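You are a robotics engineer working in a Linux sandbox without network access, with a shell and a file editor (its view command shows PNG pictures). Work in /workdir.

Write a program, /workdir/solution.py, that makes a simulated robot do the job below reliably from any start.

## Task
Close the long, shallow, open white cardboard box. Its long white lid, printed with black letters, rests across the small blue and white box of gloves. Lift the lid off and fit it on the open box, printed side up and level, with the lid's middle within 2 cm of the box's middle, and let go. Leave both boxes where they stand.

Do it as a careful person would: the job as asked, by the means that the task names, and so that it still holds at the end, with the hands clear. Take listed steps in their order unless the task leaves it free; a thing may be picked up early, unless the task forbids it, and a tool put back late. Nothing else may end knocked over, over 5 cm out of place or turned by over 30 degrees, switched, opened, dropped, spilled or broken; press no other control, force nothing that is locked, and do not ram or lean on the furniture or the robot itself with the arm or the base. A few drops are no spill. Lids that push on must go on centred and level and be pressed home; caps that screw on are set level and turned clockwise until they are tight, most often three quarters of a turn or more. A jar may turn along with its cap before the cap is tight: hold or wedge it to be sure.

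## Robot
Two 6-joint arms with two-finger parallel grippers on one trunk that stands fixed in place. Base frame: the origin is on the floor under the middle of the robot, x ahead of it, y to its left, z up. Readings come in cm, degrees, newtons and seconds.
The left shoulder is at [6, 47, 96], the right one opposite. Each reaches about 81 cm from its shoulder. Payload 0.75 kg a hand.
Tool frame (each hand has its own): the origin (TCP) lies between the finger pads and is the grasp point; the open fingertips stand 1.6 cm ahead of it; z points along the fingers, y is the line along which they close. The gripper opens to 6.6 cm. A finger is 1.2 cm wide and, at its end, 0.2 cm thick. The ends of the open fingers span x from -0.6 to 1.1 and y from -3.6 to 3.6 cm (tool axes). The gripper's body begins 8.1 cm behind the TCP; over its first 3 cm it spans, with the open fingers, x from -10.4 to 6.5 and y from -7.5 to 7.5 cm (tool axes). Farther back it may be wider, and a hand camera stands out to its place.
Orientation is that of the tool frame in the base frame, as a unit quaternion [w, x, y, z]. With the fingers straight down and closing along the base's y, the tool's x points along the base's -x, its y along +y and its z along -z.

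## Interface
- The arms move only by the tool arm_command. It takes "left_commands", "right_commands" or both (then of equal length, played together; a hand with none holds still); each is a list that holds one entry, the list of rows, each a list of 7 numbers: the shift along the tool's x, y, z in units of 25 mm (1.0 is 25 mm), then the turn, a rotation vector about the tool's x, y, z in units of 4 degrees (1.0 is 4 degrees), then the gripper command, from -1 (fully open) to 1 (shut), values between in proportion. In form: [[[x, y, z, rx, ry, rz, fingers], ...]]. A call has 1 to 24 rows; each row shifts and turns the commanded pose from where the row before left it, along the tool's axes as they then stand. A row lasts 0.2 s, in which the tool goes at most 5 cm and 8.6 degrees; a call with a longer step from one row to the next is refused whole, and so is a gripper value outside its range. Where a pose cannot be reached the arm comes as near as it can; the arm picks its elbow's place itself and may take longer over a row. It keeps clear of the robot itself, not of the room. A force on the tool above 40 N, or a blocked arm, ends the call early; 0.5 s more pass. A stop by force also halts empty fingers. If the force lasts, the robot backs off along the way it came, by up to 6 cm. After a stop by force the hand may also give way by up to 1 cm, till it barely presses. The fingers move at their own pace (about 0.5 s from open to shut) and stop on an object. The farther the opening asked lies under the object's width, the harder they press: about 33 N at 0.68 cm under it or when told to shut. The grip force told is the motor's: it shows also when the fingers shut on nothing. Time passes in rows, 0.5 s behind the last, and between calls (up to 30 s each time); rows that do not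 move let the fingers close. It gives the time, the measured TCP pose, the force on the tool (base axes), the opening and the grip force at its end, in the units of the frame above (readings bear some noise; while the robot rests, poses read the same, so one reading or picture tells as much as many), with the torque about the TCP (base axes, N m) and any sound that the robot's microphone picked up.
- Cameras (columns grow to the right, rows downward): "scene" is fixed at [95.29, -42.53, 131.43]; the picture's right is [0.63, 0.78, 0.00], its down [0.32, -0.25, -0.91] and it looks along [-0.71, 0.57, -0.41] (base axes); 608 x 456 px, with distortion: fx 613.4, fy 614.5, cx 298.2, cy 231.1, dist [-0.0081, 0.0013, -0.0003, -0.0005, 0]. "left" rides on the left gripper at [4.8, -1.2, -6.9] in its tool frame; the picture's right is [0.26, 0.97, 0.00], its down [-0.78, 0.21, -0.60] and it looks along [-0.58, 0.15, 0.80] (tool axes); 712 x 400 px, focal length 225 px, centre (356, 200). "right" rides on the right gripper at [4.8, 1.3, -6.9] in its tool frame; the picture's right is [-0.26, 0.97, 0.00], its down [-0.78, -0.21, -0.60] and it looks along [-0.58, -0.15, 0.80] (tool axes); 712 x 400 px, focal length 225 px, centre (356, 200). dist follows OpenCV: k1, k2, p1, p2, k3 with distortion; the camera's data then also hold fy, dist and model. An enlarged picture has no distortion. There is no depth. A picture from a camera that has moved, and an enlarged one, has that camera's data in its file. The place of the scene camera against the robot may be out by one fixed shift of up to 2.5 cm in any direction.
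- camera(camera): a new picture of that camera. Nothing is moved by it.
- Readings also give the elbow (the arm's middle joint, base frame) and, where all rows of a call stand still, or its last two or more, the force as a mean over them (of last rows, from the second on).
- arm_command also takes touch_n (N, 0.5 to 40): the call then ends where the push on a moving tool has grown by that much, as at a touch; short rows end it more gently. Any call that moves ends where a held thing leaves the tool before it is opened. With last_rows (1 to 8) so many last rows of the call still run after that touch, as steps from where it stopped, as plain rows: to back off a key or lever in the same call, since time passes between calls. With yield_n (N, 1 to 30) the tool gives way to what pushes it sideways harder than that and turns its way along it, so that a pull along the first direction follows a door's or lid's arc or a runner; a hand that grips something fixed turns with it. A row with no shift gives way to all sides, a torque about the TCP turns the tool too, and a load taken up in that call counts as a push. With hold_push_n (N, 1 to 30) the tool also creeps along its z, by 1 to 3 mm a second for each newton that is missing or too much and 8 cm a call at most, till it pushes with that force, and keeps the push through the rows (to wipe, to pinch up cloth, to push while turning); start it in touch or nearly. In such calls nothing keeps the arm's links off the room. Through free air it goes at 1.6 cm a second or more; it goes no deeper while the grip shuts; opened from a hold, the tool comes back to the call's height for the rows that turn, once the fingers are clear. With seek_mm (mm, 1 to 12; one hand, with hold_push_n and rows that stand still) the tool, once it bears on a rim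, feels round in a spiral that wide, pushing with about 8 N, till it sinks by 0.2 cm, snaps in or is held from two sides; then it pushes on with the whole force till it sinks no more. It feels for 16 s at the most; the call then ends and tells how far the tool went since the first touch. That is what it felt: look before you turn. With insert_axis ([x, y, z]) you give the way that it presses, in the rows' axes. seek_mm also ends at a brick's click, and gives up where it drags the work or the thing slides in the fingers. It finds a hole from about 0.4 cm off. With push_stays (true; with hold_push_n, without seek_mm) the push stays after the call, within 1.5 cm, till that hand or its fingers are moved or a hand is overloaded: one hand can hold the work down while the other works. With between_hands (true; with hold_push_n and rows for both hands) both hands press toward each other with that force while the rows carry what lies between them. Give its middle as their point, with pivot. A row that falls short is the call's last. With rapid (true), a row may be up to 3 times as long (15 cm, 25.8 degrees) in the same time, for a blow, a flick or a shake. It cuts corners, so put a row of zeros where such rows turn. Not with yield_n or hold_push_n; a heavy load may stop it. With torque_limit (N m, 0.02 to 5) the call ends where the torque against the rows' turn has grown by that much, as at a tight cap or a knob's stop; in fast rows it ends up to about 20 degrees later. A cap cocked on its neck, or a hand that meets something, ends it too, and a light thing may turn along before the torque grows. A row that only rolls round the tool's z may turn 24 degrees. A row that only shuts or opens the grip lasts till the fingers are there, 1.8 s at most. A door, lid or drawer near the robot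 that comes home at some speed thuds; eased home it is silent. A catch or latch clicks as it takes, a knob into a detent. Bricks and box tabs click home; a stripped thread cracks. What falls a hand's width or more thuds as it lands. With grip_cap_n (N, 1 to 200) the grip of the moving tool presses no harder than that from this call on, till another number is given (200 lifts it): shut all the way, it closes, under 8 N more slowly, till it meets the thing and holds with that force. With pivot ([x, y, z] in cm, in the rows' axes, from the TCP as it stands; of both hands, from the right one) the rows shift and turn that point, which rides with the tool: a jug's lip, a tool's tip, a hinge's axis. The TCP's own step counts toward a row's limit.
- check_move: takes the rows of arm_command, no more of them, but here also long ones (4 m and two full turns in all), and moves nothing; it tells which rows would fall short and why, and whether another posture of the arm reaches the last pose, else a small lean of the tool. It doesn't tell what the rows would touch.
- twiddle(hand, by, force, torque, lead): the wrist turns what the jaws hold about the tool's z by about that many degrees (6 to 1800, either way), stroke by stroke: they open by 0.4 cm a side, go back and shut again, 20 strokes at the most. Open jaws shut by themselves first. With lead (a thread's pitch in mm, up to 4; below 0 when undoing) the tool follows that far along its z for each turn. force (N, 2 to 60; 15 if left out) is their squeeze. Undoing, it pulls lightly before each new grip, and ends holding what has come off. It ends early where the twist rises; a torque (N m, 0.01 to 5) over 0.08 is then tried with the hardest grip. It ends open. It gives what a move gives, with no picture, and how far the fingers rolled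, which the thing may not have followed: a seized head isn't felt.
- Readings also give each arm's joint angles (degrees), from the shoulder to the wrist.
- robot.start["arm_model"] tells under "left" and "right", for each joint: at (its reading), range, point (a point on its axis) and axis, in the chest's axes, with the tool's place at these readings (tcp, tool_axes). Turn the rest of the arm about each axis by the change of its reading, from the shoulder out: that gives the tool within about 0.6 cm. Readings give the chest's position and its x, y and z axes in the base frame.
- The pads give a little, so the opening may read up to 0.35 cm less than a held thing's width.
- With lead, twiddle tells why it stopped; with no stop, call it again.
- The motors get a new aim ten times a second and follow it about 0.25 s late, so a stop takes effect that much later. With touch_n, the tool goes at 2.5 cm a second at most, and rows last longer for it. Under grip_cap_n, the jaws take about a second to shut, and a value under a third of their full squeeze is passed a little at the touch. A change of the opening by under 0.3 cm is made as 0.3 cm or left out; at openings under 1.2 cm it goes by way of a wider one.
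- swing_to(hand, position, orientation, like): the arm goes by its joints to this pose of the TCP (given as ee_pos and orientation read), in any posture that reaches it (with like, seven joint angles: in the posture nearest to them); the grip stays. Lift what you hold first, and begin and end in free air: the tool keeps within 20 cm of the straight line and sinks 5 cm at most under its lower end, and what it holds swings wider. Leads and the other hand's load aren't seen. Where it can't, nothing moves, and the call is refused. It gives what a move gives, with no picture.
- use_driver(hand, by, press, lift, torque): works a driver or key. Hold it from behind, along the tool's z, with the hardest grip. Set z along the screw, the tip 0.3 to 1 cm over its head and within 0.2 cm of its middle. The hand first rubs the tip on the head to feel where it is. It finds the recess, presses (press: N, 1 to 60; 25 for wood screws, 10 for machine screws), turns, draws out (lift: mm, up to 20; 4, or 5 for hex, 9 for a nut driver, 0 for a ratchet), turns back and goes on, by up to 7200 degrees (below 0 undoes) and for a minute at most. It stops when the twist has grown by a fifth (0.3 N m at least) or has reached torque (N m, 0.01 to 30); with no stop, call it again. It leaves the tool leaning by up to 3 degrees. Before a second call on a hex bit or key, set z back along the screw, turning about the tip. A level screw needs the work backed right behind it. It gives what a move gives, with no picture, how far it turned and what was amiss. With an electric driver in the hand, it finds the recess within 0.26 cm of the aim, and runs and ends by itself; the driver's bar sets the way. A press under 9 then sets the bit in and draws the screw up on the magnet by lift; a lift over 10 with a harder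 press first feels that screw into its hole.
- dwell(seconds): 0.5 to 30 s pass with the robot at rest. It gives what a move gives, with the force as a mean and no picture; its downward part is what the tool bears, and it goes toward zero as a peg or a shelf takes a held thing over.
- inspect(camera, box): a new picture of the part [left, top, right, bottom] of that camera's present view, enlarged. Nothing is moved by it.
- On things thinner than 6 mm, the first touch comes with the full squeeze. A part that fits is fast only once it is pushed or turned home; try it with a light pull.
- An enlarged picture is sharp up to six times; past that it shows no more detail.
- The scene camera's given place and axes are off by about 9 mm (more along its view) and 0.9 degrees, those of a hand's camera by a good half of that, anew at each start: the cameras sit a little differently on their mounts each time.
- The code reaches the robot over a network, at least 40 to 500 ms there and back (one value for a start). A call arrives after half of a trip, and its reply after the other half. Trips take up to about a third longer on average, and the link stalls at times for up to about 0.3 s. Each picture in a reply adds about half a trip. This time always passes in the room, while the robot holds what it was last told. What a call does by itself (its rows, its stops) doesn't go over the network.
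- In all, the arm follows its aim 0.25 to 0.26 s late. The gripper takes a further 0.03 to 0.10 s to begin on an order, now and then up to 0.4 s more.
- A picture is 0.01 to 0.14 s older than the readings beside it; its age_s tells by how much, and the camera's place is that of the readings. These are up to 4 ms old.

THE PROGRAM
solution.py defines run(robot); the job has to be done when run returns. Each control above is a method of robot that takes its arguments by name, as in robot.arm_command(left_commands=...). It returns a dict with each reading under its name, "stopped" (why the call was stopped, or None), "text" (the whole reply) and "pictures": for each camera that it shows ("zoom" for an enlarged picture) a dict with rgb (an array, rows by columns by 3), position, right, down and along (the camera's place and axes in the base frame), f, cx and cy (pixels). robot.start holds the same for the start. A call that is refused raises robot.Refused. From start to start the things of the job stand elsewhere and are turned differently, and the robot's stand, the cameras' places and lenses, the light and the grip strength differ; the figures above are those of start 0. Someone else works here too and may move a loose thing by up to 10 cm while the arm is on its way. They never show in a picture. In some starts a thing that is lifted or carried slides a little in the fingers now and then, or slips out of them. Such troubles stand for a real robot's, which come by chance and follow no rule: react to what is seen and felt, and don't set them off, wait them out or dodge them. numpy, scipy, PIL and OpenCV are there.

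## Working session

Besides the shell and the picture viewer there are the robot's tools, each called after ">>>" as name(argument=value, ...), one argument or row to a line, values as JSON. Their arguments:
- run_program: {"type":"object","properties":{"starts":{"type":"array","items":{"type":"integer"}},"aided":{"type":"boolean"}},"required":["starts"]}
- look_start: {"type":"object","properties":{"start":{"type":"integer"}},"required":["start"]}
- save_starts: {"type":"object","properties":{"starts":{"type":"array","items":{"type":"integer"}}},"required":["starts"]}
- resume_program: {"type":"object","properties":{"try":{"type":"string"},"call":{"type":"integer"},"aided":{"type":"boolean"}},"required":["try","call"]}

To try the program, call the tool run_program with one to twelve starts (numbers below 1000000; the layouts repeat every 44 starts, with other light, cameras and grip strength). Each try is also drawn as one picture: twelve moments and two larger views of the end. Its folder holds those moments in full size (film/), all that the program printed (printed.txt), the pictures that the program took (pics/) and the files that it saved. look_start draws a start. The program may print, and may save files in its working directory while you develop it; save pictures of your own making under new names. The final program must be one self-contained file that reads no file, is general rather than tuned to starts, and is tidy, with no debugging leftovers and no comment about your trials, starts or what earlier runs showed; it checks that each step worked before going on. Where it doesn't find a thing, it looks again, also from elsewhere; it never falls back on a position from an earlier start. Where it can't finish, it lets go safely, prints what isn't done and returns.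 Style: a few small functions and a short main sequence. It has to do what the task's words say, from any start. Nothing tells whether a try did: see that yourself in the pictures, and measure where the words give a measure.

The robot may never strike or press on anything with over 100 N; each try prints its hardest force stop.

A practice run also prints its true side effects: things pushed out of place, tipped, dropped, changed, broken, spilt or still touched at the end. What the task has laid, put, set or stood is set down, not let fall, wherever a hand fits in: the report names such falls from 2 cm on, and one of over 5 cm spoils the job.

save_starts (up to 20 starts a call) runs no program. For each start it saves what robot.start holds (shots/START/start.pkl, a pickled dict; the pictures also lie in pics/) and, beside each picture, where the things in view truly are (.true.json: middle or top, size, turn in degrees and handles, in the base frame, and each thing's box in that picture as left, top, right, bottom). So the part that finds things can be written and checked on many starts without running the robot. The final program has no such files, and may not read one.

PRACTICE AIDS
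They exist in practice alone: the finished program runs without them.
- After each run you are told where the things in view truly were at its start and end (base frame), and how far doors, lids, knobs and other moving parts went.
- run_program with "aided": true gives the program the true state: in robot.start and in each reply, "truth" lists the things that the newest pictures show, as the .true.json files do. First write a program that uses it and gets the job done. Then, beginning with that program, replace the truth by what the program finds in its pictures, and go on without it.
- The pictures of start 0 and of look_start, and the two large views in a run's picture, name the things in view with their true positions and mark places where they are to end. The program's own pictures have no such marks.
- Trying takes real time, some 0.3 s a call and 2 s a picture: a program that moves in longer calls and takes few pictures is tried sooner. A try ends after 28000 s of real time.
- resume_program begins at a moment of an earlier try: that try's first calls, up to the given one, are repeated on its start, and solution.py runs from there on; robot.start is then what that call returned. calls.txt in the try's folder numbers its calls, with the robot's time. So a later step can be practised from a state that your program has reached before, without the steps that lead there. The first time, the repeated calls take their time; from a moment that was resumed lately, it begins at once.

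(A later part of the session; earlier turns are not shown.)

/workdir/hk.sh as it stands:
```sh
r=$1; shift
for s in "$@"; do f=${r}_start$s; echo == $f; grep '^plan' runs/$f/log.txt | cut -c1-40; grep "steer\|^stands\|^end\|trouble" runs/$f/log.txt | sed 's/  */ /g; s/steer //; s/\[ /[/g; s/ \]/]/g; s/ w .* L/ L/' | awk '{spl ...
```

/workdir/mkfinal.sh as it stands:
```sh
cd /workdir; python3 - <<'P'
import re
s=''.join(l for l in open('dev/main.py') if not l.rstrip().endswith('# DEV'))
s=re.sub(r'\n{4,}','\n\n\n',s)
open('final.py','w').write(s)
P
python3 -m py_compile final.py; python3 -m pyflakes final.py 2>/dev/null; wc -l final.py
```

```bash
cd /workdir; python3 dev/sq2.py 073 16; python3 dev/sq.py 073 all; grep -c steer runs/073_*/log.txt | tr '\n' ' '; sh hk.sh 073 647 | cut -c1-130; sh mkfinal.sh; cp final.py solution.py; cp final.py final_073.py; cp dev/main.py dev/main_073.py; diff final_061.py solution.py
```

```text
push 0.1 073_471 l sk0 d0 0.3 off [ 0.4 -0.3  1.1] boxmove 0.9 True
push 0.0 073_513 l sk0 d0 0.4 off [ 0.3 -0.5  0.7] boxmove 0.9 True
push 0.0 073_735 l sk0 d0 0.5 off [ 0.5 -0.3  1.1] boxmove 1.0 True
push 0.0 073_519 l sk60 d0 0.8 off [ 0.  -0.2  0.3] boxmove 1.5 True
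push 0.0 073_251 l sk0 d0 0.3 off [ 0.5 -0.3  1.1] boxmove 1.0 True
push 0.0 073_563 l sk60 d0 0.8 off [ 0.  -0.1  0.3] boxmove 0.5 True
push 0.0 073_603 l sk0 d0 0.3 off [ 0.4 -0.4  1.1] boxmove 0.5 True
push 0.0 073_647 l sk0 d0 0.4 off [ 0.6 -0.4  1.2] boxmove 0.0 True
push -0.0 073_509 l sk45 d0 0.3 off [-0.3 -0.2 -0.1] boxmove 1.3 True
push -0.0 073_691 l sk0 d0 0.4 off [ 0.4 -0.3  1. ] boxmove 0.2 True
push -0.0 073_526 r sk0 d0 0.4 off [-0.   0.5  0.1] boxmove 0.8 True
push -0.1 073_521 r sk0 d0 0.4 off [-0.3 -0.1 -0.5] boxmove 0.4 True
push -0.1 073_509 l sk45 d0 0.7 off [-0.2 -0.  -0.1] boxmove 0.6 False
13 [[-0.3 -0.5 -0.4]
 [-0.3 -0.4 -0.1]
 [ 0.3 -0.3  0.7]
 [ 0.5 -0.   1.1]
 [ 0.6  0.4  1.2]]
[0.30482246 0.40468541 0.76536405 0.82983268]
073_251 l 0,0,1      n0 OK  | z94.6 s47 w6.6 f0 d0.3 b0.0 | z94.6 s47 w6.5 f5 d0.3 b0.0 | z93.9 s36 w4.4 f0 d0.1 b0.7
073_471 l 0,0,1      n0 OK  | z94.6 s47 w6.6 f1 d0.4 b0.0 | z94.6 s47 w6.5 f6 d0.3 b0.1 | z93.9 s37 w4.2 f0 d0.1 b1.0
073_509 l 0,45,1     n0 BAD | z94.6 s28 w6.6 f0 d0.6 b0.0 | z94.6 s27 w6.5 f8 d0.6 b0.0 | z94.5 s23 w6.1 f6 d0.2 b-0.6
073_509 l 0,45,1     n1 OK  | z94.6 s27 w6.6 f1 d0.3 b0.0 | z94.6 s27 w6.6 f8 d0.3 b0.1 | z94.0 s23 w4.2 f0 d0.1 b-0.1
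073_513 l 0,0,1      n0 OK  | z94.2 s46 w6.6 f0 d0.4 b0.0 | z94.3 s46 w6.3 f5 d0.3 b0.0 | z93.6 s35 w4.4 f0 d0.1 b0.5
073_519 l 0,60,1     n0 OK  | z94.4 s21 w6.6 f1 d0.8 b0.0 | z94.3 s20 w6.5 f9 d0.7 b-0.6 | z93.7 s18 w4.9 f0 d0.1 b-0.6
073_521 r 0,0,1      n0 OK  | z95.4 s41 w6.6 f0 d0.4 b0.0 | z95.5 s41 w4.4 f5 d0.2 b0.7
073_526 r 0,0,-1     n0 OK  | z94.5 s45 w6.6 f0 d0.4 b0.0 | z94.8 s44 w4.5 f6 d0.1 b0.4
073_563 l 0,60,1     n0 OK  | z94.4 s21 w6.6 f0 d0.8 b0.0 | z94.3 s20 w6.5 f8 d0.8 b0.1 | z93.5 s18 w4.6 f0 d0.1 b-0.3
073_603 l 0,0,1      n0 OK  | z94.6 s47 w6.6 f0 d0.4 b0.0 | z94.5 s47 w6.5 f6 d0.3 b0.2 | z93.9 s36 w4.2 f0 d0.1 b0.8
073_647 l 0,0,1      n0 OK  | z94.6 s47 w6.6 f0 d0.5 b0.0 | z94.7 s47 w6.3 f6 d0.5 b0.0 | z93.8 s37 w4.2 f0 d0.1 b0.6
073_691 l 0,0,1      n0 OK  | z94.6 s47 w6.6 f0 d0.4 b0.0 | z94.5 s47 w6.5 f6 d0.3 b0.1 | z94.0 s36 w4.2 f0 d0.1 b0.8
073_735 l 0,0,1      n0 OK  | z94.6 s47 w6.6 f0 d0.5 b0.0 | z94.6 s47 w6.5 f7 d0.4 b0.1 | z93.8 s36 w4.3 f0 d0.1 b0.6
12 13
runs/073_start251/log.txt:9 runs/073_start471/log.txt:9 runs/073_start509/log.txt:8 runs/073_start513/log.txt:10 runs/073_start519/log.txt:9 runs/073_start521/log.txt:10 runs/073_start526/log.txt:10 runs/073_start563/log.txt:8 runs/073_start603/log.txt:10 runs/073_start647/log.txt:34 runs/073_start691/log.txt:8 runs/073_start735/log.txt:9 == 073_start647
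plan left ((0, 15, 1), 0) [45.11  7.47 9
stands match=0.7 in_view=0.52
 far [-0.02 -0.31 -0.78] near [0.16 -0.85 2.78] 0.9 5.7 6.6 gap 1.25 L[54.6 30.6 95.7] y3 t9 z[91.6 99.9] B[54.4 31.3] y-178.0
 far [-0.19 0.04 -0.08] near [-0.04 -0.4 3.19] 0.7 5.2 0.1 gap 2.34 L[54.3 31.2 96.3] y3 t5 z[93.1 99.5] B[54.2 31.5] y-177.0
 far [0.28 0.27 -0.8] near [0.48 0.18 3.01] 0.1 6.1 6.2 gap 1.11 L[54.9 31.4 95.8] y2 t9 z[91.6 100.1] B[54.2 31.5] y-177.0
 far [0.27 0.26 -0.96] near [0.5 0.27 3.1] -0.0 6.5 7.8 gap 1.09 L[54.9 31.3 95.8] y2 t10 z[91.3 100.3] B[54.2 31.5] y-177.0
 far [-0.98 -2.64 -0.59] near [-0.68 -0.19 3.34] -4.0 6.3 7.0 gap 0.42 L[53.7 29.6 96.1] y-2 t10 z[91.7 100.4] B[53.3 31.2] y-179.
stands match=0.76 in_view=0.52
 far [0.01 -0.2 -0.82] near [0.18 -0.74 2.63] 0.9 5.5 6.7 gap 1.14 L[53.5 30.5 95.8] y1 t9 z[91.6 99.9] B[53.3 31.2] y-179.0
 far [-0.04 -0.23 -0.14] near [0.1 -0.51 3.07] 0.5 5.1 0.4 gap 2.48 L[53.4 30.8 96.3] y1 t5 z[93.0 99.6] B[53.2 31.2] y-179.0
 far [0.27 -0.08 -0.82] near [0.48 0.15 3.02] -0.4 6.2 6.2 gap 0.82 L[53.8 31.0 96.0] y0 t9 z[91.7 100.3] B[53.3 31.2] y-179.0
 far [0.26 -0.15 -0.9] near [0.49 0.16 3.09] -0.5 6.4 7.6 gap 0.73 L[53.8 30.9 96.0] y0 t10 z[91.6 100.5] B[53.3 31.2] y-179.0
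 far [-0.83 -2.13 -0.61] near [-0.55 -0.04 3.29] -3.4 6.3 6.6 gap 0.31 L[52.8 29.8 96.3] y-3 t9 z[91.9 100.6] B[52.4 31.0] y179.0
stands match=0.73 in_view=0.52
 far [-0.15 0.48 -1.06] near [0.05 -0.49 2.61] 1.6 5.9 7.2 gap 0.45 L[52.5 30.7 95.6] y0 t10 z[91.3 99.9] B[52.3 31.1] y179.0
 far [-0.55 0.68 -2.63] near [-0.2 -0.26 2.34] 1.5 8.0 0.6 gap 0.57 L[52.2 31.2 94.6] y0 t8 z[90.5 98.8] B[51.9 31.2] y180.0
end [0.05 0.23 1.85] ypr 1.5 5.2 -0.6 L[52.3 31.2 93.4] y0 t5 z[90.2 96.6] B[51.9 31.2] y180.0
end [0.2 0.31 0.37] ypr 1.2 0.3 -0.7 L[52.6 31.2 91.9] y0 t0 z[90.2 93.5] B[52.5 31.2] y180.0
988 final.py
886c886
<     arm.move(lid @ frame([-2, 0, 1.2]) @ pose, tries=2)
---
>     arm.move(lid @ frame([-2.5, 0, 2]) @ pose, tries=2)
```

>>> run_program(
  starts=[880,884,888,892,896,900,904,908,912,916,920],
)

```text
start 880: the program ran to its end; ended at 190 s after 104 calls; force stops 0; side effects: none; picture: runs/074_start880/film.png
truly, at the start (base frame, cm): chart paper box lid middle [54.0, -5.1, 98.2], turned 0.0 degrees; chart paper box middle [44.8, 19.5, 91.6], turned -170.0 degrees; centrifuge power button middle [58.7, -56.4, 92.6], slid to -0.0 (shut 0.0, open 0.2); centrifuge speed knob middle [58.1, -51.0, 93.2], turned to 0.0 degrees (shut 0.0, open 270.0); box of nitrile gloves middle [54.0, -5.1, 93.3], turned -90.0 degrees; centrifuge lid middle [72.9, -48.0, 107.6], turned to -0.0 degrees (shut 0.0, open 100.0); centrifuge middle [73.2, -48.0, 98.0], turned -90.0 degrees
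truly, at the end (base frame, cm): chart paper box lid middle [44.6, 19.5, 91.9], turned 11.0 degrees; chart paper box middle [44.5, 19.5, 91.6], turned -169.0 degrees; box of nitrile gloves middle [54.0, -5.1, 93.3], turned -90.0 degrees
truly, parts that move: centrifuge power button slides from 0 (shut) to 2 (open) mm: -0 at the start, -0 to -0 on the way, -0 at the end; centrifuge speed knob turns from 0 (shut) to 270 (open) degrees: 0 at the start, 0 to 0 on the way, 0 at the end; centrifuge lid turns from 0 (shut) to 100 (open) degrees: -0 at the start, -0 to -0 on the way, -0 at the end

start 884: the program ran to its end; ended at 179 s after 113 calls; force stops 0; side effects: none; picture: runs/074_start884/film.png
truly, at the start (base frame, cm): chart paper box lid middle [44.0, -7.9, 98.2], turned 0.0 degrees; chart paper box middle [39.0, 19.4, 91.6], turned -22.0 degrees; centrifuge power button middle [48.7, -61.4, 92.6], slid to -0.0 (shut 0.0, open 0.2); centrifuge speed knob middle [48.1, -56.0, 93.2], turned to 0.0 degrees (shut 0.0, open 270.0); centrifuge lid middle [62.9, -53.0, 107.6], turned to -0.0 degrees (shut 0.0, open 100.0); centrifuge middle [63.2, -53.0, 98.0], turned -90.0 degrees; box of nitrile gloves middle [44.0, -7.9, 93.3], turned -90.0 degrees
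truly, at the end (base frame, cm): chart paper box lid middle [39.5, 19.6, 91.9], turned -21.0 degrees; chart paper box middle [39.4, 19.7, 91.6], turned -21.0 degrees; box of nitrile gloves middle [44.0, -7.9, 93.3], turned -90.0 degrees
truly, parts that move: centrifuge power button slides from 0 (shut) to 2 (open) mm: -0 at the start, -0 to -0 on the way, -0 at the end; centrifuge speed knob turns from 0 (shut) to 270 (open) degrees: 0 at the start, 0 to 0 on the way, 0 at the end; centrifuge lid turns from 0 (shut) to 100 (open) degrees: -0 at the start, -0 to -0 on the way, -0 at the end

start 888: the program ran to its end; ended at 131 s after 87 calls; force stops 0; side effects: none; picture: runs/074_start888/film.png
truly, at the start (base frame, cm): chart paper box lid middle [49.0, -9.8, 98.2], turned 0.0 degrees; chart paper box middle [44.2, 17.5, 91.6], turned 8.0 degrees; box of nitrile gloves middle [49.0, -9.8, 93.3], turned -90.0 degrees; centrifuge lid middle [67.9, -48.0, 107.6], turned to -0.0 degrees (shut 0.0, open 100.0); centrifuge middle [68.2, -48.0, 98.0], turned -90.0 degrees
truly, at the end (base frame, cm): chart paper box lid middle [44.7, 17.7, 91.9], turned 9.0 degrees; chart paper box middle [44.6, 17.7, 91.6], turned 9.0 degrees; box of nitrile gloves middle [49.0, -9.8, 93.3], turned -90.0 degrees
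truly, parts that move: centrifuge lid turns from 0 (shut) to 100 (open) degrees: -0 at the start, -0 to -0 on the way, -0 at the end

start 892: the simulator could not run this start; take another

start 896: the program ran to its end; ended at 172 s after 119 calls; force stops 0; side effects: none; picture: runs/074_start896/film.png
truly, at the start (base frame, cm): chart paper box lid middle [49.0, -4.5, 98.2], turned 0.0 degrees; chart paper box middle [46.9, 22.5, 91.6], turned 168.0 degrees; centrifuge power button middle [53.7, -56.4, 92.6], slid to -0.0 (shut 0.0, open 0.2); centrifuge lid middle [67.9, -48.0, 107.6], turned to -0.0 degrees (shut 0.0, open 100.0); steel bath lid middle [51.5, 56.0, 120.7], turned -90.0 degrees; centrifuge middle [68.2, -48.0, 98.0], turned -90.0 degrees; box of nitrile gloves middle [49.0, -4.5, 93.3], turned -90.0 degrees; warming bath return hose middle [62.3, 43.0, 128.3]
truly, at the end (base frame, cm): chart paper box lid middle [47.0, 22.8, 91.9], turned -10.0 degrees; chart paper box middle [46.9, 22.8, 91.6], turned 170.0 degrees; box of nitrile gloves middle [49.0, -4.5, 93.3], turned -90.0 degrees; steel bath lid middle [51.5, 56.0, 120.7], turned -90.0 degrees
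truly, parts that move: centrifuge power button slides from 0 (shut) to 2 (open) mm: -0 at the start, -0 to -0 on the way, -0 at the end; centrifuge lid turns from 0 (shut) to 100 (open) degrees: -0 at the start, -0 to -0 on the way, -0 at the end; centrifuge speed knob turns from 0 (shut) to 270 (open) degrees: 0 at the start, 0 to 0 on the way, 0 at the end

start 900: the program ran to its end; ended at 188 s after 129 calls; force stops 0; side effects: none; picture: runs/074_start900/film.png
truly, at the start (base frame, cm): chart paper box lid middle [49.0, -1.2, 98.2], turned 0.0 degrees; chart paper box middle [56.5, 22.1, 91.6], turned -8.0 degrees; centrifuge power button middle [53.7, -56.4, 92.6], slid to -0.0 (shut 0.0, open 0.2); centrifuge speed knob middle [53.0, -51.0, 93.2], turned to 0.0 degrees (shut 0.0, open 270.0); box of nitrile gloves middle [49.0, -1.2, 93.3], turned -90.0 degrees; centrifuge lid middle [67.9, -48.0, 107.6], turned to -0.0 degrees (shut 0.0, open 100.0); centrifuge middle [68.2, -48.0, 98.0], turned -90.0 degrees
truly, at the end (base frame, cm): chart paper box lid middle [56.7, 22.4, 91.9], turned -5.0 degrees; chart paper box middle [56.6, 22.4, 91.6], turned -5.0 degrees; box of nitrile gloves middle [49.0, -1.2, 93.3], turned -90.0 degrees
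truly, parts that move: centrifuge power button slides from 0 (shut) to 2 (open) mm: -0 at the start, -0 to -0 on the way, -0 at the end; centrifuge speed knob turns from 0 (shut) to 270 (open) degrees: 0 at the start, 0 to 0 on the way, 0 at the end; centrifuge lid turns from 0 (shut) to 100 (open) degrees: -0 at the start, -0 to -0 on the way, -0 at the end

start 904: the program ran to its end; ended at 129 s after 83 calls; force stops 0; side effects: none; picture: runs/074_start904/film.png
truly, at the start (base frame, cm): chart paper box lid middle [54.0, -4.8, 98.2], turned 0.0 degrees; chart paper box middle [49.9, 24.4, 91.6], turned 13.0 degrees; centrifuge power button middle [58.7, -56.4, 92.6], slid to -0.0 (shut 0.0, open 0.2); centrifuge speed knob middle [58.0, -51.0, 93.2], turned to 0.0 degrees (shut 0.0, open 270.0); box of nitrile gloves middle [54.0, -4.8, 93.3], turned -90.0 degrees; centrifuge lid middle [72.9, -48.0, 107.6], turned to -0.0 degrees (shut 0.0, open 100.0); centrifuge middle [73.2, -48.0, 98.0], turned -90.0 degrees
truly, at the end (base frame, cm): chart paper box lid middle [49.9, 24.3, 91.9], turned 14.0 degrees; chart paper box middle [49.8, 24.3, 91.6], turned 14.0 degrees; box of nitrile gloves middle [54.0, -4.8, 93.3], turned -90.0 degrees
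truly, parts that move: centrifuge power button slides from 0 (shut) to 2 (open) mm: -0 at the start, -0 to -0 on the way, -0 at the end; centrifuge speed knob turns from 0 (shut) to 270 (open) degrees: 0 at the start, 0 to 0 on the way, 0 at the end; centrifuge lid turns from 0 (shut) to 100 (open) degrees: -0 at the start, -0 to -0 on the way, -0 at the end

start 908: the program ran to its end; ended at 310 s after 190 calls; force stops 0; side effects: none; picture: runs/074_start908/film.png
truly, at the start (base frame, cm): chart paper box lid middle [64.9, -18.0, 98.2], turned 0.0 degrees; chart paper box middle [62.7, 13.4, 91.6], turned -28.0 degrees
truly, at the end (base frame, cm): chart paper box lid middle [63.8, 13.2, 91.9], turned -25.0 degrees; chart paper box middle [63.7, 13.2, 91.6], turned -25.0 degrees; box of nitrile gloves middle [64.9, -18.0, 93.3], turned -90.0 degrees; warming bath return hose middle [67.3, 38.0, 128.3]; steel bath lid middle [56.5, 51.0, 120.7], turned -90.0 degrees
truly, parts that move: centrifuge lid turns from 0 (shut) to 100 (open) degrees: -0 at the start, -0 to -0 on the way, -0 at the end; centrifuge speed knob turns from 0 (shut) to 270 (open) degrees: 0 at the start, 0 to 0 on the way, 0 at the end
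Trouble: the lid has slid in the fingers

start 912: the program ran to its end; ended at 172 s after 98 calls; force stops 0; side effects: none; picture: runs/074_start912/film.png
truly, at the start (base frame, cm): chart paper box lid middle [42.6, -18.0, 98.2], turned 0.0 degrees; chart paper box middle [44.6, 5.6, 91.6], turned 14.0 degrees; box of nitrile gloves middle [42.6, -18.0, 93.3], turned -90.0 degrees; centrifuge power button middle [53.7, -61.4, 92.6], slid to -0.0 (shut 0.0, open 0.2); centrifuge speed knob middle [53.1, -56.0, 93.2], turned to 0.0 degrees (shut 0.0, open 270.0)
truly, at the end (base frame, cm): chart paper box lid middle [44.5, 5.8, 91.9], turned 16.0 degrees; chart paper box middle [44.4, 5.8, 91.6], turned 16.0 degrees; box of nitrile gloves middle [42.6, -18.0, 93.3], turned -90.0 degrees; steel bath lid middle [51.5, 51.0, 120.7], turned -90.0 degrees
truly, parts that move: centrifuge power button slides from 0 (shut) to 2 (open) mm: -0 at the start, -0 to -0 on the way, -0 at the end; centrifuge speed knob turns from 0 (shut) to 270 (open) degrees: 0 at the start, 0 to 0 on the way, 0 at the end; centrifuge lid turns from 0 (shut) to 100 (open) degrees: -0 at the start, -0 to -0 on the way, -0 at the end

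start 916: the program ran to its end; ended at 182 s after 119 calls; force stops 0; side effects: none; picture: runs/074_start916/film.png
truly, at the start (base frame, cm): chart paper box lid middle [60.9, -8.0, 98.2], turned 0.0 degrees; chart paper box middle [63.8, 15.7, 91.6], turned 4.0 degrees; box of nitrile gloves middle [60.9, -8.0, 93.3], turned -90.0 degrees
truly, at the end (base frame, cm): chart paper box lid middle [63.5, 16.0, 91.9], turned 6.0 degrees; chart paper box middle [63.5, 16.0, 91.6], turned 6.0 degrees; box of nitrile gloves middle [60.9, -8.0, 93.3], turned -90.0 degrees; warming bath return hose middle [62.3, 48.0, 128.3]
truly, parts that move: centrifuge lid turns from 0 (shut) to 100 (open) degrees: -0 at the start, -0 to -0 on the way, -0 at the end; centrifuge speed knob turns from 0 (shut) to 270 (open) degrees: 0 at the start, 0 to 0 on the way, 0 at the end

start 920: the program ran to its end; ended at 145 s after 92 calls; force stops 0; side effects: none; picture: runs/074_start920/film.png
truly, at the start (base frame, cm): chart paper box lid middle [55.8, -3.0, 98.2], turned 0.0 degrees; chart paper box middle [50.2, 26.3, 91.6], turned -3.0 degrees; centrifuge speed knob middle [53.1, -41.0, 93.2], turned to 0.0 degrees (shut 0.0, open 270.0); centrifuge lid middle [67.9, -38.0, 107.6], turned to -0.0 degrees (shut 0.0, open 100.0); box of nitrile gloves middle [55.8, -3.0, 93.3], turned -90.0 degrees; centrifuge middle [68.2, -38.0, 98.0], turned -90.0 degrees
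truly, at the end (base frame, cm): chart paper box lid middle [50.6, 26.5, 91.9], turned -3.0 degrees; chart paper box middle [50.5, 26.6, 91.6], turned -3.0 degrees; box of nitrile gloves middle [55.8, -3.0, 93.3], turned -90.0 degrees
truly, parts that move: centrifuge speed knob turns from 0 (shut) to 270 (open) degrees: 0 at the start, 0 to 0 on the way, 0 at the end; centrifuge lid turns from 0 (shut) to 100 (open) degrees: -0 at the start, -0 to -0 on the way, -0 at the end
```

>>> run_program(
  starts=[883,887,891,895,899,903,907,911,915,919,923],
)

```text
start 883: the program ran to its end; ended at 140 s after 90 calls; force stops 0; side effects: none; picture: runs/075_start883/film.png
truly, at the start (base frame, cm): chart paper box lid middle [44.3, -13.0, 98.2], turned 0.0 degrees; chart paper box middle [52.2, 20.0, 91.6], turned 28.0 degrees; box of nitrile gloves middle [44.3, -13.0, 93.3], turned -90.0 degrees; centrifuge lid middle [67.9, -48.0, 107.6], turned to -0.0 degrees (shut 0.0, open 100.0); centrifuge middle [68.2, -48.0, 98.0], turned -90.0 degrees
truly, at the end (base frame, cm): chart paper box lid middle [52.2, 20.4, 91.9], turned 30.0 degrees; chart paper box middle [52.1, 20.3, 91.6], turned 30.0 degrees; box of nitrile gloves middle [44.3, -13.0, 93.3], turned -90.0 degrees
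truly, parts that move: centrifuge lid turns from 0 (shut) to 100 (open) degrees: -0 at the start, -0 to -0 on the way, -0 at the end; centrifuge speed knob turns from 0 (shut) to 270 (open) degrees: 0 at the start, 0 to 0 on the way, 0 at the end

start 887: the program ran to its end; ended at 154 s after 102 calls; force stops 0; side effects: none; picture: runs/075_start887/film.png
truly, at the start (base frame, cm): chart paper box lid middle [59.2, -3.0, 98.2], turned 0.0 degrees; chart paper box middle [51.9, 26.8, 91.6], turned 6.0 degrees; box of nitrile gloves middle [59.2, -3.0, 93.3], turned -90.0 degrees
truly, at the end (base frame, cm): chart paper box lid middle [52.5, 27.0, 91.9], turned 9.0 degrees; chart paper box middle [52.4, 27.0, 91.6], turned 9.0 degrees; box of nitrile gloves middle [59.2, -3.0, 93.3], turned -90.0 degrees
truly, parts that move: centrifuge lid turns from 0 (shut) to 100 (open) degrees: -0 at the start, -0 to -0 on the way, -0 at the end

start 891: the program ran to its end; ended at 139 s after 97 calls; force stops 0; side effects: none; picture: runs/075_start891/film.png
truly, at the start (base frame, cm): chart paper box lid middle [62.3, -13.0, 98.2], turned 0.0 degrees; chart paper box middle [49.6, 11.2, 91.6], turned 1.0 degrees; centrifuge speed knob middle [53.0, -51.0, 93.2], turned to 0.0 degrees (shut 0.0, open 270.0); centrifuge lid middle [67.9, -48.0, 107.6], turned to -0.0 degrees (shut 0.0, open 100.0); centrifuge middle [68.2, -48.0, 98.0], turned -90.0 degrees
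truly, at the end (base frame, cm): chart paper box lid middle [50.0, 11.4, 91.9], turned 4.0 degrees; chart paper box middle [49.9, 11.5, 91.6], turned 4.0 degrees; box of nitrile gloves middle [62.3, -13.0, 93.3], turned -90.0 degrees
truly, parts that move: centrifuge speed knob turns from 0 (shut) to 270 (open) degrees: 0 at the start, 0 to 0 on the way, 0 at the end; centrifuge lid turns from 0 (shut) to 100 (open) degrees: -0 at the start, -0 to -0 on the way, -0 at the end
Trouble: stopped in row 14 (right hand): the held thing left the tool; the commanded pose is now the measured one

start 895: the program ran to its end; ended at 222 s after 128 calls; force stops 0; side effects: none; picture: runs/075_start895/film.png
truly, at the start (base frame, cm): chart paper box lid middle [42.1, -18.0, 98.2], turned 0.0 degrees; chart paper box middle [53.6, 6.0, 91.6], turned -18.0 degrees; centrifuge power button middle [53.7, -61.4, 92.6], slid to -0.0 (shut 0.0, open 0.2); box of nitrile gloves middle [42.1, -18.0, 93.3], turned -90.0 degrees; centrifuge lid middle [67.9, -53.0, 107.6], turned to -0.0 degrees (shut 0.0, open 100.0)
truly, at the end (base frame, cm): chart paper box lid middle [54.7, 6.1, 91.9], turned -15.0 degrees; chart paper box middle [54.6, 6.1, 91.6], turned -15.0 degrees; box of nitrile gloves middle [42.1, -18.0, 93.3], turned -90.0 degrees; steel bath lid middle [51.5, 51.0, 120.7], turned -90.0 degrees
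truly, parts that move: centrifuge power button slides from 0 (shut) to 2 (open) mm: -0 at the start, -0 to -0 on the way, -0 at the end; centrifuge lid turns from 0 (shut) to 100 (open) degrees: -0 at the start, -0 to -0 on the way, -0 at the end

start 899: the program ran to its end; ended at 235 s after 126 calls; force stops 0; side effects: none; picture: runs/075_start899/film.png
truly, at the start (base frame, cm): chart paper box lid middle [63.2, -18.0, 98.2], turned 0.0 degrees; chart paper box middle [57.3, 10.2, 91.6], turned 157.0 degrees; centrifuge power button middle [53.7, -61.4, 92.6], slid to -0.0 (shut 0.0, open 0.2); centrifuge speed knob middle [53.0, -56.0, 93.2], turned to 0.0 degrees (shut 0.0, open 270.0)
truly, at the end (base frame, cm): chart paper box lid middle [57.7, 10.5, 91.9], turned -20.0 degrees; chart paper box middle [57.6, 10.6, 91.6], turned 160.0 degrees; box of nitrile gloves middle [63.2, -18.0, 93.3], turned -90.0 degrees; warming bath cord middle [84.2, 16.7, 114.8]
truly, parts that move: centrifuge power button slides from 0 (shut) to 2 (open) mm: -0 at the start, -0 to -0 on the way, -0 at the end; centrifuge speed knob turns from 0 (shut) to 270 (open) degrees: 0 at the start, 0 to 0 on the way, 0 at the end; centrifuge lid turns from 0 (shut) to 100 (open) degrees: -0 at the start, -0 to -0 on the way, -0 at the end

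start 903: the program ran to its end; ended at 196 s after 136 calls; force stops 0; side effects: none; picture: runs/075_start903/film.png
truly, at the start (base frame, cm): chart paper box lid middle [49.0, -8.4, 98.2], turned 0.0 degrees; chart paper box middle [53.6, 18.7, 91.6], turned -5.0 degrees; box of nitrile gloves middle [49.0, -8.4, 93.3], turned -90.0 degrees; centrifuge lid middle [67.9, -48.0, 107.6], turned to -0.0 degrees (shut 0.0, open 100.0); centrifuge middle [68.2, -48.0, 98.0], turned -90.0 degrees; steel bath lid middle [51.5, 56.0, 120.7], turned -90.0 degrees
truly, at the end (base frame, cm): chart paper box lid middle [55.0, 19.4, 91.9], turned -3.0 degrees; chart paper box middle [54.9, 19.5, 91.6], turned -3.0 degrees; box of nitrile gloves middle [49.0, -8.4, 93.3], turned -90.0 degrees; steel bath lid middle [51.5, 56.0, 120.7], turned -90.0 degrees
truly, parts that move: centrifuge lid turns from 0 (shut) to 100 (open) degrees: -0 at the start, -0 to -0 on the way, -0 at the end; centrifuge speed knob turns from 0 (shut) to 270 (open) degrees: 0 at the start, 0 to 0 on the way, 0 at the end; centrifuge power button slides from 0 (shut) to 2 (open) mm: -0 at the start, -0 to -0 on the way, -0 at the end

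start 907: the program ran to its end; ended at 158 s after 102 calls; force stops 0; side effects: none; picture: runs/075_start907/film.png
truly, at the start (base frame, cm): chart paper box lid middle [54.0, -1.8, 98.2], turned 0.0 degrees; chart paper box middle [49.8, 17.6, 91.6], turned 178.0 degrees; box of nitrile gloves middle [54.0, -1.8, 93.3], turned -90.0 degrees
truly, at the end (base frame, cm): chart paper box lid middle [49.8, 17.7, 91.9], turned -1.0 degrees; chart paper box middle [49.7, 17.8, 91.6], turned 179.0 degrees; box of nitrile gloves middle [54.0, -1.8, 93.3], turned -90.0 degrees
truly, parts that move: centrifuge speed knob turns from 0 (shut) to 270 (open) degrees: 0 at the start, 0 to 0 on the way, 0 at the end; centrifuge lid turns from 0 (shut) to 100 (open) degrees: -0 at the start, -0 to -0 on the way, -0 at the end

start 911: the program ran to its end; ended at 198 s after 141 calls; force stops 0; side effects: none; picture: runs/075_start911/film.png
truly, at the start (base frame, cm): chart paper box lid middle [44.0, 6.5, 98.2], turned 0.0 degrees; chart paper box middle [54.4, 31.3, 91.6], turned -178.0 degrees; box of nitrile gloves middle [44.0, 6.5, 93.3], turned -90.0 degrees; steel bath lid middle [46.5, 61.0, 120.7], turned -90.0 degrees; warming bath return hose middle [57.3, 48.0, 128.3]
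truly, at the end (base frame, cm): chart paper box lid middle [53.5, 31.2, 91.9], turned 1.0 degrees; chart paper box middle [53.4, 31.3, 91.6], turned -179.0 degrees; box of nitrile gloves middle [44.0, 6.5, 93.3], turned -90.0 degrees; steel bath lid middle [46.5, 61.0, 120.7], turned -90.0 degrees; warming bath return hose middle [57.3, 48.0, 128.3]; warming bath cord middle [79.2, 26.7, 114.8]
truly, parts that move: centrifuge lid turns from 0 (shut) to 100 (open) degrees: -0 at the start, -0 to -0 on the way, -0 at the end; centrifuge speed knob turns from 0 (shut) to 270 (open) degrees: 0 at the start, 0 to 0 on the way, 0 at the end; centrifuge power button slides from 0 (shut) to 2 (open) mm: -0 at the start, -0 to -0 on the way, -0 at the end

start 915: the program ran to its end; ended at 291 s after 184 calls; force stops 0; side effects: none; picture: runs/075_start915/film.png
truly, at the start (base frame, cm): chart paper box lid middle [40.9, -13.0, 98.2], turned 0.0 degrees; chart paper box middle [35.4, 19.3, 91.6], turned 137.0 degrees; centrifuge power button middle [48.7, -56.4, 92.6], slid to -0.0 (shut 0.0, open 0.2); centrifuge speed knob middle [48.0, -51.0, 93.2], turned to 0.0 degrees (shut 0.0, open 270.0); centrifuge lid middle [62.9, -48.0, 107.6], turned to -0.0 degrees (shut 0.0, open 100.0); box of nitrile gloves middle [40.9, -13.0, 93.3], turned -90.0 degrees; centrifuge middle [63.2, -48.0, 98.0], turned -90.0 degrees
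truly, at the end (base frame, cm): chart paper box lid middle [36.3, 17.7, 91.9], turned -39.0 degrees; chart paper box middle [36.3, 17.8, 91.6], turned 141.0 degrees; box of nitrile gloves middle [40.9, -13.0, 93.3], turned -90.0 degrees
truly, parts that move: centrifuge power button slides from 0 (shut) to 2 (open) mm: -0 at the start, -0 to -0 on the way, -0 at the end; centrifuge speed knob turns from 0 (shut) to 270 (open) degrees: 0 at the start, 0 to 0 on the way, 0 at the end; centrifuge lid turns from 0 (shut) to 100 (open) degrees: -0 at the start, -0 to -0 on the way, -0 at the end
Trouble: it found no way there; nothing moved

start 919: the program ran to its end; ended at 190 s after 131 calls; force stops 0; side effects: none; picture: runs/075_start919/film.png
truly, at the start (base frame, cm): chart paper box lid middle [54.0, -10.9, 98.2], turned 0.0 degrees; chart paper box middle [48.1, 15.4, 91.6], turned 0.0 degrees; centrifuge power button middle [58.7, -61.4, 92.6], slid to -0.0 (shut 0.0, open 0.2); box of nitrile gloves middle [54.0, -10.9, 93.3], turned -90.0 degrees; centrifuge lid middle [72.9, -53.0, 107.6], turned to -0.0 degrees (shut 0.0, open 100.0); centrifuge middle [73.2, -53.0, 98.0], turned -90.0 degrees
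truly, at the end (base frame, cm): chart paper box lid middle [48.1, 16.0, 91.9], turned 2.0 degrees; chart paper box middle [48.0, 15.9, 91.6], turned 2.0 degrees; box of nitrile gloves middle [54.0, -10.9, 93.3], turned -90.0 degrees
truly, parts that move: centrifuge power button slides from 0 (shut) to 2 (open) mm: -0 at the start, -0 to -0 on the way, -0 at the end; centrifuge lid turns from 0 (shut) to 100 (open) degrees: -0 at the start, -0 to -0 on the way, -0 at the end

start 923: the program ran to its end; ended at 143 s after 98 calls; force stops 0; side effects: none; picture: runs/075_start923/film.png
truly, at the start (base frame, cm): chart paper box lid middle [44.0, -4.7, 98.2], turned 0.0 degrees; chart paper box middle [41.9, 18.1, 91.6], turned -170.0 degrees; box of nitrile gloves middle [44.0, -4.7, 93.3], turned -90.0 degrees; warming bath return hose middle [57.3, 43.0, 128.3]; steel bath lid middle [46.5, 56.0, 120.7], turned -90.0 degrees; warming bath cord middle [79.2, 21.7, 114.8]
truly, at the end (base frame, cm): chart paper box lid middle [42.4, 18.6, 91.9], turned 12.0 degrees; chart paper box middle [42.3, 18.5, 91.6], turned -168.0 degrees; box of nitrile gloves middle [44.0, -4.7, 93.3], turned -90.0 degrees
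truly, parts that move: centrifuge lid turns from 0 (shut) to 100 (open) degrees: -0 at the start, -0 to -0 on the way, -0 at the end
```

>>> run_program(
  starts=[881,885,889,893,897,901,905,909,913,917,921,936],
)

```text
start 881: the program ran to its end; ended at 137 s after 94 calls; force stops 0; side effects: none; picture: runs/076_start881/film.png
truly, at the start (base frame, cm): chart paper box lid middle [49.0, -12.0, 98.2], turned 0.0 degrees; chart paper box middle [45.3, 19.5, 91.6], turned 13.0 degrees; centrifuge power button middle [53.7, -61.4, 92.6], slid to -0.0 (shut 0.0, open 0.2); centrifuge speed knob middle [53.0, -56.0, 93.2], turned to 0.0 degrees (shut 0.0, open 270.0); box of nitrile gloves middle [49.0, -12.0, 93.3], turned -90.0 degrees; centrifuge lid middle [67.9, -53.0, 107.6], turned to -0.0 degrees (shut 0.0, open 100.0); centrifuge middle [68.2, -53.0, 98.0], turned -90.0 degrees
truly, at the end (base frame, cm): chart paper box lid middle [45.3, 19.4, 91.9], turned 14.0 degrees; chart paper box middle [45.2, 19.4, 91.6], turned 14.0 degrees; box of nitrile gloves middle [49.0, -12.0, 93.3], turned -90.0 degrees
truly, parts that move: centrifuge power button slides from 0 (shut) to 2 (open) mm: -0 at the start, -0 to -0 on the way, -0 at the end; centrifuge speed knob turns from 0 (shut) to 270 (open) degrees: 0 at the start, 0 to 0 on the way, 0 at the end; centrifuge lid turns from 0 (shut) to 100 (open) degrees: -0 at the start, -0 to -0 on the way, -0 at the end

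start 885: the program ran to its end; ended at 176 s after 118 calls; force stops 0; side effects: none; picture: runs/076_start885/film.png
truly, at the start (base frame, cm): chart paper box lid middle [41.0, -18.0, 98.2], turned 0.0 degrees; chart paper box middle [40.1, 21.8, 91.6], turned 179.0 degrees; centrifuge power button middle [48.7, -61.4, 92.6], slid to -0.0 (shut 0.0, open 0.2); centrifuge speed knob middle [48.0, -56.0, 93.2], turned to 0.0 degrees (shut 0.0, open 270.0); centrifuge lid middle [62.9, -53.0, 107.6], turned to -0.0 degrees (shut 0.0, open 100.0); centrifuge middle [63.2, -53.0, 98.0], turned -90.0 degrees; box of nitrile gloves middle [41.0, -18.0, 93.3], turned -90.0 degrees
truly, at the end (base frame, cm): chart paper box lid middle [40.3, 22.0, 91.9], turned 2.0 degrees; chart paper box middle [40.2, 22.1, 91.6], turned -178.0 degrees; box of nitrile gloves middle [41.0, -18.0, 93.3], turned -90.0 degrees
truly, parts that move: centrifuge power button slides from 0 (shut) to 2 (open) mm: -0 at the start, -0 to -0 on the way, -0 at the end; centrifuge speed knob turns from 0 (shut) to 270 (open) degrees: 0 at the start, 0 to 0 on the way, 0 at the end; centrifuge lid turns from 0 (shut) to 100 (open) degrees: -0 at the start, -0 to -0 on the way, -0 at the end

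start 889: the program ran to its end; ended at 423 s after 251 calls; force stops 0; side effects: none; picture: runs/076_start889/film.png
truly, at the start (base frame, cm): chart paper box lid middle [50.6, -13.0, 98.2], turned 0.0 degrees; chart paper box middle [54.6, 21.8, 91.6], turned -31.0 degrees; centrifuge power button middle [58.7, -56.4, 92.6], slid to -0.0 (shut 0.0, open 0.2); centrifuge lid middle [72.9, -48.0, 107.6], turned to -0.0 degrees (shut 0.0, open 100.0)
truly, at the end (base frame, cm): chart paper box lid middle [51.9, 22.5, 91.9], turned -33.0 degrees; chart paper box middle [51.8, 22.5, 91.6], turned -33.0 degrees; box of nitrile gloves middle [50.6, -13.0, 93.3], turned -90.0 degrees; steel bath lid middle [56.5, 56.0, 120.7], turned -90.0 degrees; warming bath return hose middle [67.3, 43.0, 128.3]
truly, parts that move: centrifuge power button slides from 0 (shut) to 2 (open) mm: -0 at the start, -0 to -0 on the way, -0 at the end; centrifuge lid turns from 0 (shut) to 100 (open) degrees: -0 at the start, -0 to -0 on the way, -0 at the end; centrifuge speed knob turns from 0 (shut) to 270 (open) degrees: 0 at the start, 0 to 0 on the way, 0 at the end
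Trouble: the lid's far end would not go over the box

start 893: the program ran to its end; ended at 190 s after 123 calls; force stops 0; side effects: none; picture: runs/076_start893/film.png
truly, at the start (base frame, cm): chart paper box lid middle [49.0, -7.2, 98.2], turned 0.0 degrees; chart paper box middle [50.0, 17.5, 91.6], turned -21.0 degrees; box of nitrile gloves middle [49.0, -7.2, 93.3], turned -90.0 degrees; centrifuge lid middle [67.9, -48.0, 107.6], turned to -0.0 degrees (shut 0.0, open 100.0); centrifuge middle [68.2, -48.0, 98.0], turned -90.0 degrees; warming bath return hose middle [62.3, 43.0, 128.3]; steel bath lid middle [51.5, 56.0, 120.7], turned -90.0 degrees
truly, at the end (base frame, cm): chart paper box lid middle [49.9, 17.9, 91.9], turned -19.0 degrees; chart paper box middle [49.9, 17.9, 91.6], turned -19.0 degrees; box of nitrile gloves middle [49.0, -7.2, 93.3], turned -90.0 degrees; steel bath lid middle [51.5, 56.0, 120.7], turned -90.0 degrees; warming bath return hose middle [62.3, 43.0, 128.3]
truly, parts that move: centrifuge lid turns from 0 (shut) to 100 (open) degrees: -0 at the start, -0 to -0 on the way, -0 at the end

start 897: the program ran to its end; ended at 229 s after 139 calls; force stops 0; side effects: none; picture: runs/076_start897/film.png
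truly, at the start (base frame, cm): chart paper box lid middle [54.8, -8.0, 98.2], turned 0.0 degrees; chart paper box middle [64.1, 12.4, 91.6], turned -174.0 degrees; box of nitrile gloves middle [54.8, -8.0, 93.3], turned -90.0 degrees
truly, at the end (base frame, cm): chart paper box lid middle [64.0, 12.9, 91.9], turned 8.0 degrees; chart paper box middle [63.9, 12.9, 91.6], turned -172.0 degrees; box of nitrile gloves middle [54.8, -8.0, 93.3], turned -90.0 degrees; centrifuge lid middle [67.9, -43.0, 107.6], turned to -0.0 degrees (shut 0.0, open 100.0)
truly, parts that move: centrifuge speed knob turns from 0 (shut) to 270 (open) degrees: 0 at the start, 0 to 0 on the way, 0 at the end; centrifuge lid turns from 0 (shut) to 100 (open) degrees: -0 at the start, -0 to -0 on the way, -0 at the end; centrifuge power button slides from 0 (shut) to 2 (open) mm: -0 at the start, -0 to -0 on the way, -0 at the end

start 901: the program ran to its end; ended at 245 s after 129 calls; force stops 0; side effects: none; picture: runs/076_start901/film.png
truly, at the start (base frame, cm): chart paper box lid middle [49.0, -10.3, 98.2], turned 0.0 degrees; chart paper box middle [60.9, 16.4, 91.6], turned 11.0 degrees; centrifuge power button middle [53.7, -61.4, 92.6], slid to -0.0 (shut 0.0, open 0.2); box of nitrile gloves middle [49.0, -10.3, 93.3], turned -90.0 degrees; centrifuge lid middle [67.9, -53.0, 107.6], turned to -0.0 degrees (shut 0.0, open 100.0); centrifuge middle [68.2, -53.0, 98.0], turned -90.0 degrees
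truly, at the end (base frame, cm): chart paper box lid middle [60.9, 16.8, 91.9], turned 12.0 degrees; chart paper box middle [60.8, 16.7, 91.6], turned 12.0 degrees; box of nitrile gloves middle [49.0, -10.3, 93.3], turned -90.0 degrees; warming bath return hose middle [62.3, 38.0, 128.3]; warming bath cord middle [84.2, 16.7, 114.8]; steel bath lid middle [51.5, 51.0, 120.7], turned -90.0 degrees
truly, parts that move: centrifuge power button slides from 0 (shut) to 2 (open) mm: -0 at the start, -0 to -0 on the way, -0 at the end; centrifuge lid turns from 0 (shut) to 100 (open) degrees: -0 at the start, -0 to -0 on the way, -0 at the end

start 905: the program ran to its end; ended at 217 s after 139 calls; force stops 0; side effects: none; picture: runs/076_start905/film.png
truly, at the start (base frame, cm): chart paper box lid middle [44.0, 0.4, 98.2], turned 0.0 degrees; chart paper box middle [35.8, 31.3, 91.6], turned 164.0 degrees; centrifuge speed knob middle [48.1, -46.0, 93.2], turned to 0.0 degrees (shut 0.0, open 270.0); centrifuge power button middle [48.7, -51.4, 92.6], slid to -0.0 (shut 0.0, open 0.2); steel bath lid middle [46.5, 61.0, 120.7], turned -90.0 degrees; centrifuge lid middle [62.9, -43.0, 107.6], turned to -0.0 degrees (shut 0.0, open 100.0); centrifuge middle [63.2, -43.0, 98.0], turned -90.0 degrees; box of nitrile gloves middle [44.0, 0.4, 93.3], turned -90.0 degrees
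truly, at the end (base frame, cm): chart paper box lid middle [35.9, 31.5, 91.9], turned -14.0 degrees; chart paper box middle [35.9, 31.6, 91.6], turned 166.0 degrees; box of nitrile gloves middle [44.0, 0.4, 93.3], turned -90.0 degrees
truly, parts that move: centrifuge speed knob turns from 0 (shut) to 270 (open) degrees: 0 at the start, 0 to 0 on the way, 0 at the end; centrifuge power button slides from 0 (shut) to 2 (open) mm: -0 at the start, -0 to -0 on the way, -0 at the end; centrifuge lid turns from 0 (shut) to 100 (open) degrees: -0 at the start, -0 to -0 on the way, -0 at the end

start 909: the program ran to its end; ended at 178 s after 125 calls; force stops 0; side effects: none; picture: runs/076_start909/film.png
truly, at the start (base frame, cm): chart paper box lid middle [54.0, -9.7, 98.2], turned 0.0 degrees; chart paper box middle [58.6, 16.2, 91.6], turned -178.0 degrees; centrifuge power button middle [58.7, -61.4, 92.6], slid to -0.0 (shut 0.0, open 0.2); box of nitrile gloves middle [54.0, -9.7, 93.3], turned -90.0 degrees; steel bath lid middle [56.5, 51.0, 120.7], turned -90.0 degrees; centrifuge lid middle [72.9, -53.0, 107.6], turned to -0.0 degrees (shut 0.0, open 100.0); centrifuge middle [73.2, -53.0, 98.0], turned -90.0 degrees; warming bath return hose middle [67.3, 38.0, 128.3]
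truly, at the end (base frame, cm): chart paper box lid middle [58.5, 16.8, 91.9], turned 4.0 degrees; chart paper box middle [58.4, 16.8, 91.6], turned -176.0 degrees; box of nitrile gloves middle [54.0, -9.7, 93.3], turned -90.0 degrees; warming bath return hose middle [67.3, 38.0, 128.3]; steel bath lid middle [56.5, 51.0, 120.7], turned -90.0 degrees
truly, parts that move: centrifuge power button slides from 0 (shut) to 2 (open) mm: -0 at the start, -0 to -0 on the way, -0 at the end; centrifuge lid turns from 0 (shut) to 100 (open) degrees: -0 at the start, -0 to -0 on the way, -0 at the end; centrifuge speed knob turns from 0 (shut) to 270 (open) degrees: 0 at the start, 0 to 0 on the way, 0 at the end

start 913: the program ran to its end; ended at 216 s after 123 calls; force stops 0; side effects: none; picture: runs/076_start913/film.png
truly, at the start (base frame, cm): chart paper box lid middle [54.0, -26.4, 98.2], turned 0.0 degrees; chart paper box middle [49.0, 12.9, 91.6], turned -9.0 degrees; centrifuge power button middle [58.7, -61.4, 92.6], slid to -0.0 (shut 0.0, open 0.2); centrifuge speed knob middle [58.0, -56.0, 93.2], turned to 0.0 degrees (shut 0.0, open 270.0)
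truly, at the end (base frame, cm): chart paper box lid middle [48.9, 13.1, 91.9], turned -6.0 degrees; chart paper box middle [48.8, 13.2, 91.6], turned -6.0 degrees; box of nitrile gloves middle [54.0, -26.4, 93.3], turned -90.0 degrees
truly, parts that move: centrifuge power button slides from 0 (shut) to 2 (open) mm: -0 at the start, -0 to -0 on the way, -0 at the end; centrifuge speed knob turns from 0 (shut) to 270 (open) degrees: 0 at the start, 0 to 0 on the way, 0 at the end; centrifuge lid turns from 0 (shut) to 100 (open) degrees: -0 at the start, -0 to -0 on the way, -0 at the end

start 917: the program ran to its end; ended at 132 s after 93 calls; force stops 0; side effects: none; picture: runs/076_start917/film.png
truly, at the start (base frame, cm): chart paper box lid middle [54.0, -22.9, 98.2], turned 0.0 degrees; chart paper box middle [47.1, 15.8, 91.6], turned -162.0 degrees; centrifuge speed knob middle [58.0, -51.0, 93.2], turned to 0.0 degrees (shut 0.0, open 270.0); box of nitrile gloves middle [54.0, -22.9, 93.3], turned -90.0 degrees
truly, at the end (base frame, cm): chart paper box lid middle [47.3, 16.0, 91.9], turned 20.0 degrees; chart paper box middle [47.3, 16.1, 91.6], turned -160.0 degrees; steel bath lid middle [56.5, 56.0, 120.7], turned -90.0 degrees
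truly, parts that move: centrifuge speed knob turns from 0 (shut) to 270 (open) degrees: 0 at the start, 0 to 0 on the way, 0 at the end; centrifuge lid turns from 0 (shut) to 100 (open) degrees: -0 at the start, -0 to -0 on the way, -0 at the end; centrifuge power button slides from 0 (shut) to 2 (open) mm: -0 at the start, -0 to -0 on the way, -0 at the end
Trouble: stopped in row 6 (right hand): the held thing left the tool; the commanded pose is now the measured one

start 921: the program ran to its end; ended at 172 s after 114 calls; force stops 0; side effects: none; picture: runs/076_start921/film.png
truly, at the start (base frame, cm): chart paper box lid middle [54.0, 2.4, 98.2], turned 0.0 degrees; chart paper box middle [61.1, 25.9, 91.6], turned -179.0 degrees; centrifuge power button middle [58.7, -56.4, 92.6], slid to -0.0 (shut 0.0, open 0.2); box of nitrile gloves middle [54.0, 2.4, 93.3], turned -90.0 degrees; steel bath lid middle [56.5, 56.0, 120.7], turned -90.0 degrees; centrifuge lid middle [72.9, -48.0, 107.6], turned to -0.0 degrees (shut 0.0, open 100.0); centrifuge middle [73.2, -48.0, 98.0], turned -90.0 degrees; warming bath return hose middle [67.3, 43.0, 128.3]
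truly, at the end (base frame, cm): chart paper box lid middle [60.8, 26.8, 91.9], turned 4.0 degrees; chart paper box middle [60.7, 26.7, 91.6], turned -176.0 degrees; box of nitrile gloves middle [54.0, 2.4, 93.3], turned -90.0 degrees; warming bath return hose middle [67.3, 43.0, 128.3]; steel bath lid middle [56.5, 56.0, 120.7], turned -90.0 degrees
truly, parts that move: centrifuge power button slides from 0 (shut) to 2 (open) mm: -0 at the start, -0 to -0 on the way, -0 at the end; centrifuge lid turns from 0 (shut) to 100 (open) degrees: -0 at the start, -0 to -0 on the way, -0 at the end

start 936: the program ran to its end; ended at 179 s after 118 calls; force stops 0; side effects: none; picture: runs/076_start936/film.png
truly, at the start (base frame, cm): chart paper box lid middle [51.4, -8.0, 98.2], turned 0.0 degrees; chart paper box middle [38.6, 23.7, 91.6], turned -6.0 degrees; centrifuge power button middle [48.7, -51.4, 92.6], slid to -0.0 (shut 0.0, open 0.2); centrifuge speed knob middle [48.1, -46.0, 93.2], turned to 0.0 degrees (shut 0.0, open 270.0); centrifuge lid middle [62.9, -43.0, 107.6], turned to -0.0 degrees (shut 0.0, open 100.0); centrifuge middle [63.2, -43.0, 98.0], turned -90.0 degrees; box of nitrile gloves middle [51.4, -8.0, 93.3], turned -90.0 degrees
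truly, at the end (base frame, cm): chart paper box lid middle [38.5, 23.8, 91.9], turned -4.0 degrees; chart paper box middle [38.4, 23.8, 91.6], turned -4.0 degrees; box of nitrile gloves middle [51.4, -8.0, 93.3], turned -90.0 degrees
truly, parts that move: centrifuge power button slides from 0 (shut) to 2 (open) mm: -0 at the start, -0 to -0 on the way, -0 at the end; centrifuge speed knob turns from 0 (shut) to 270 (open) degrees: 0 at the start, 0 to 0 on the way, 0 at the end; centrifuge lid turns from 0 (shut) to 100 (open) degrees: -0 at the start, -0 to -0 on the way, -0 at the end
```

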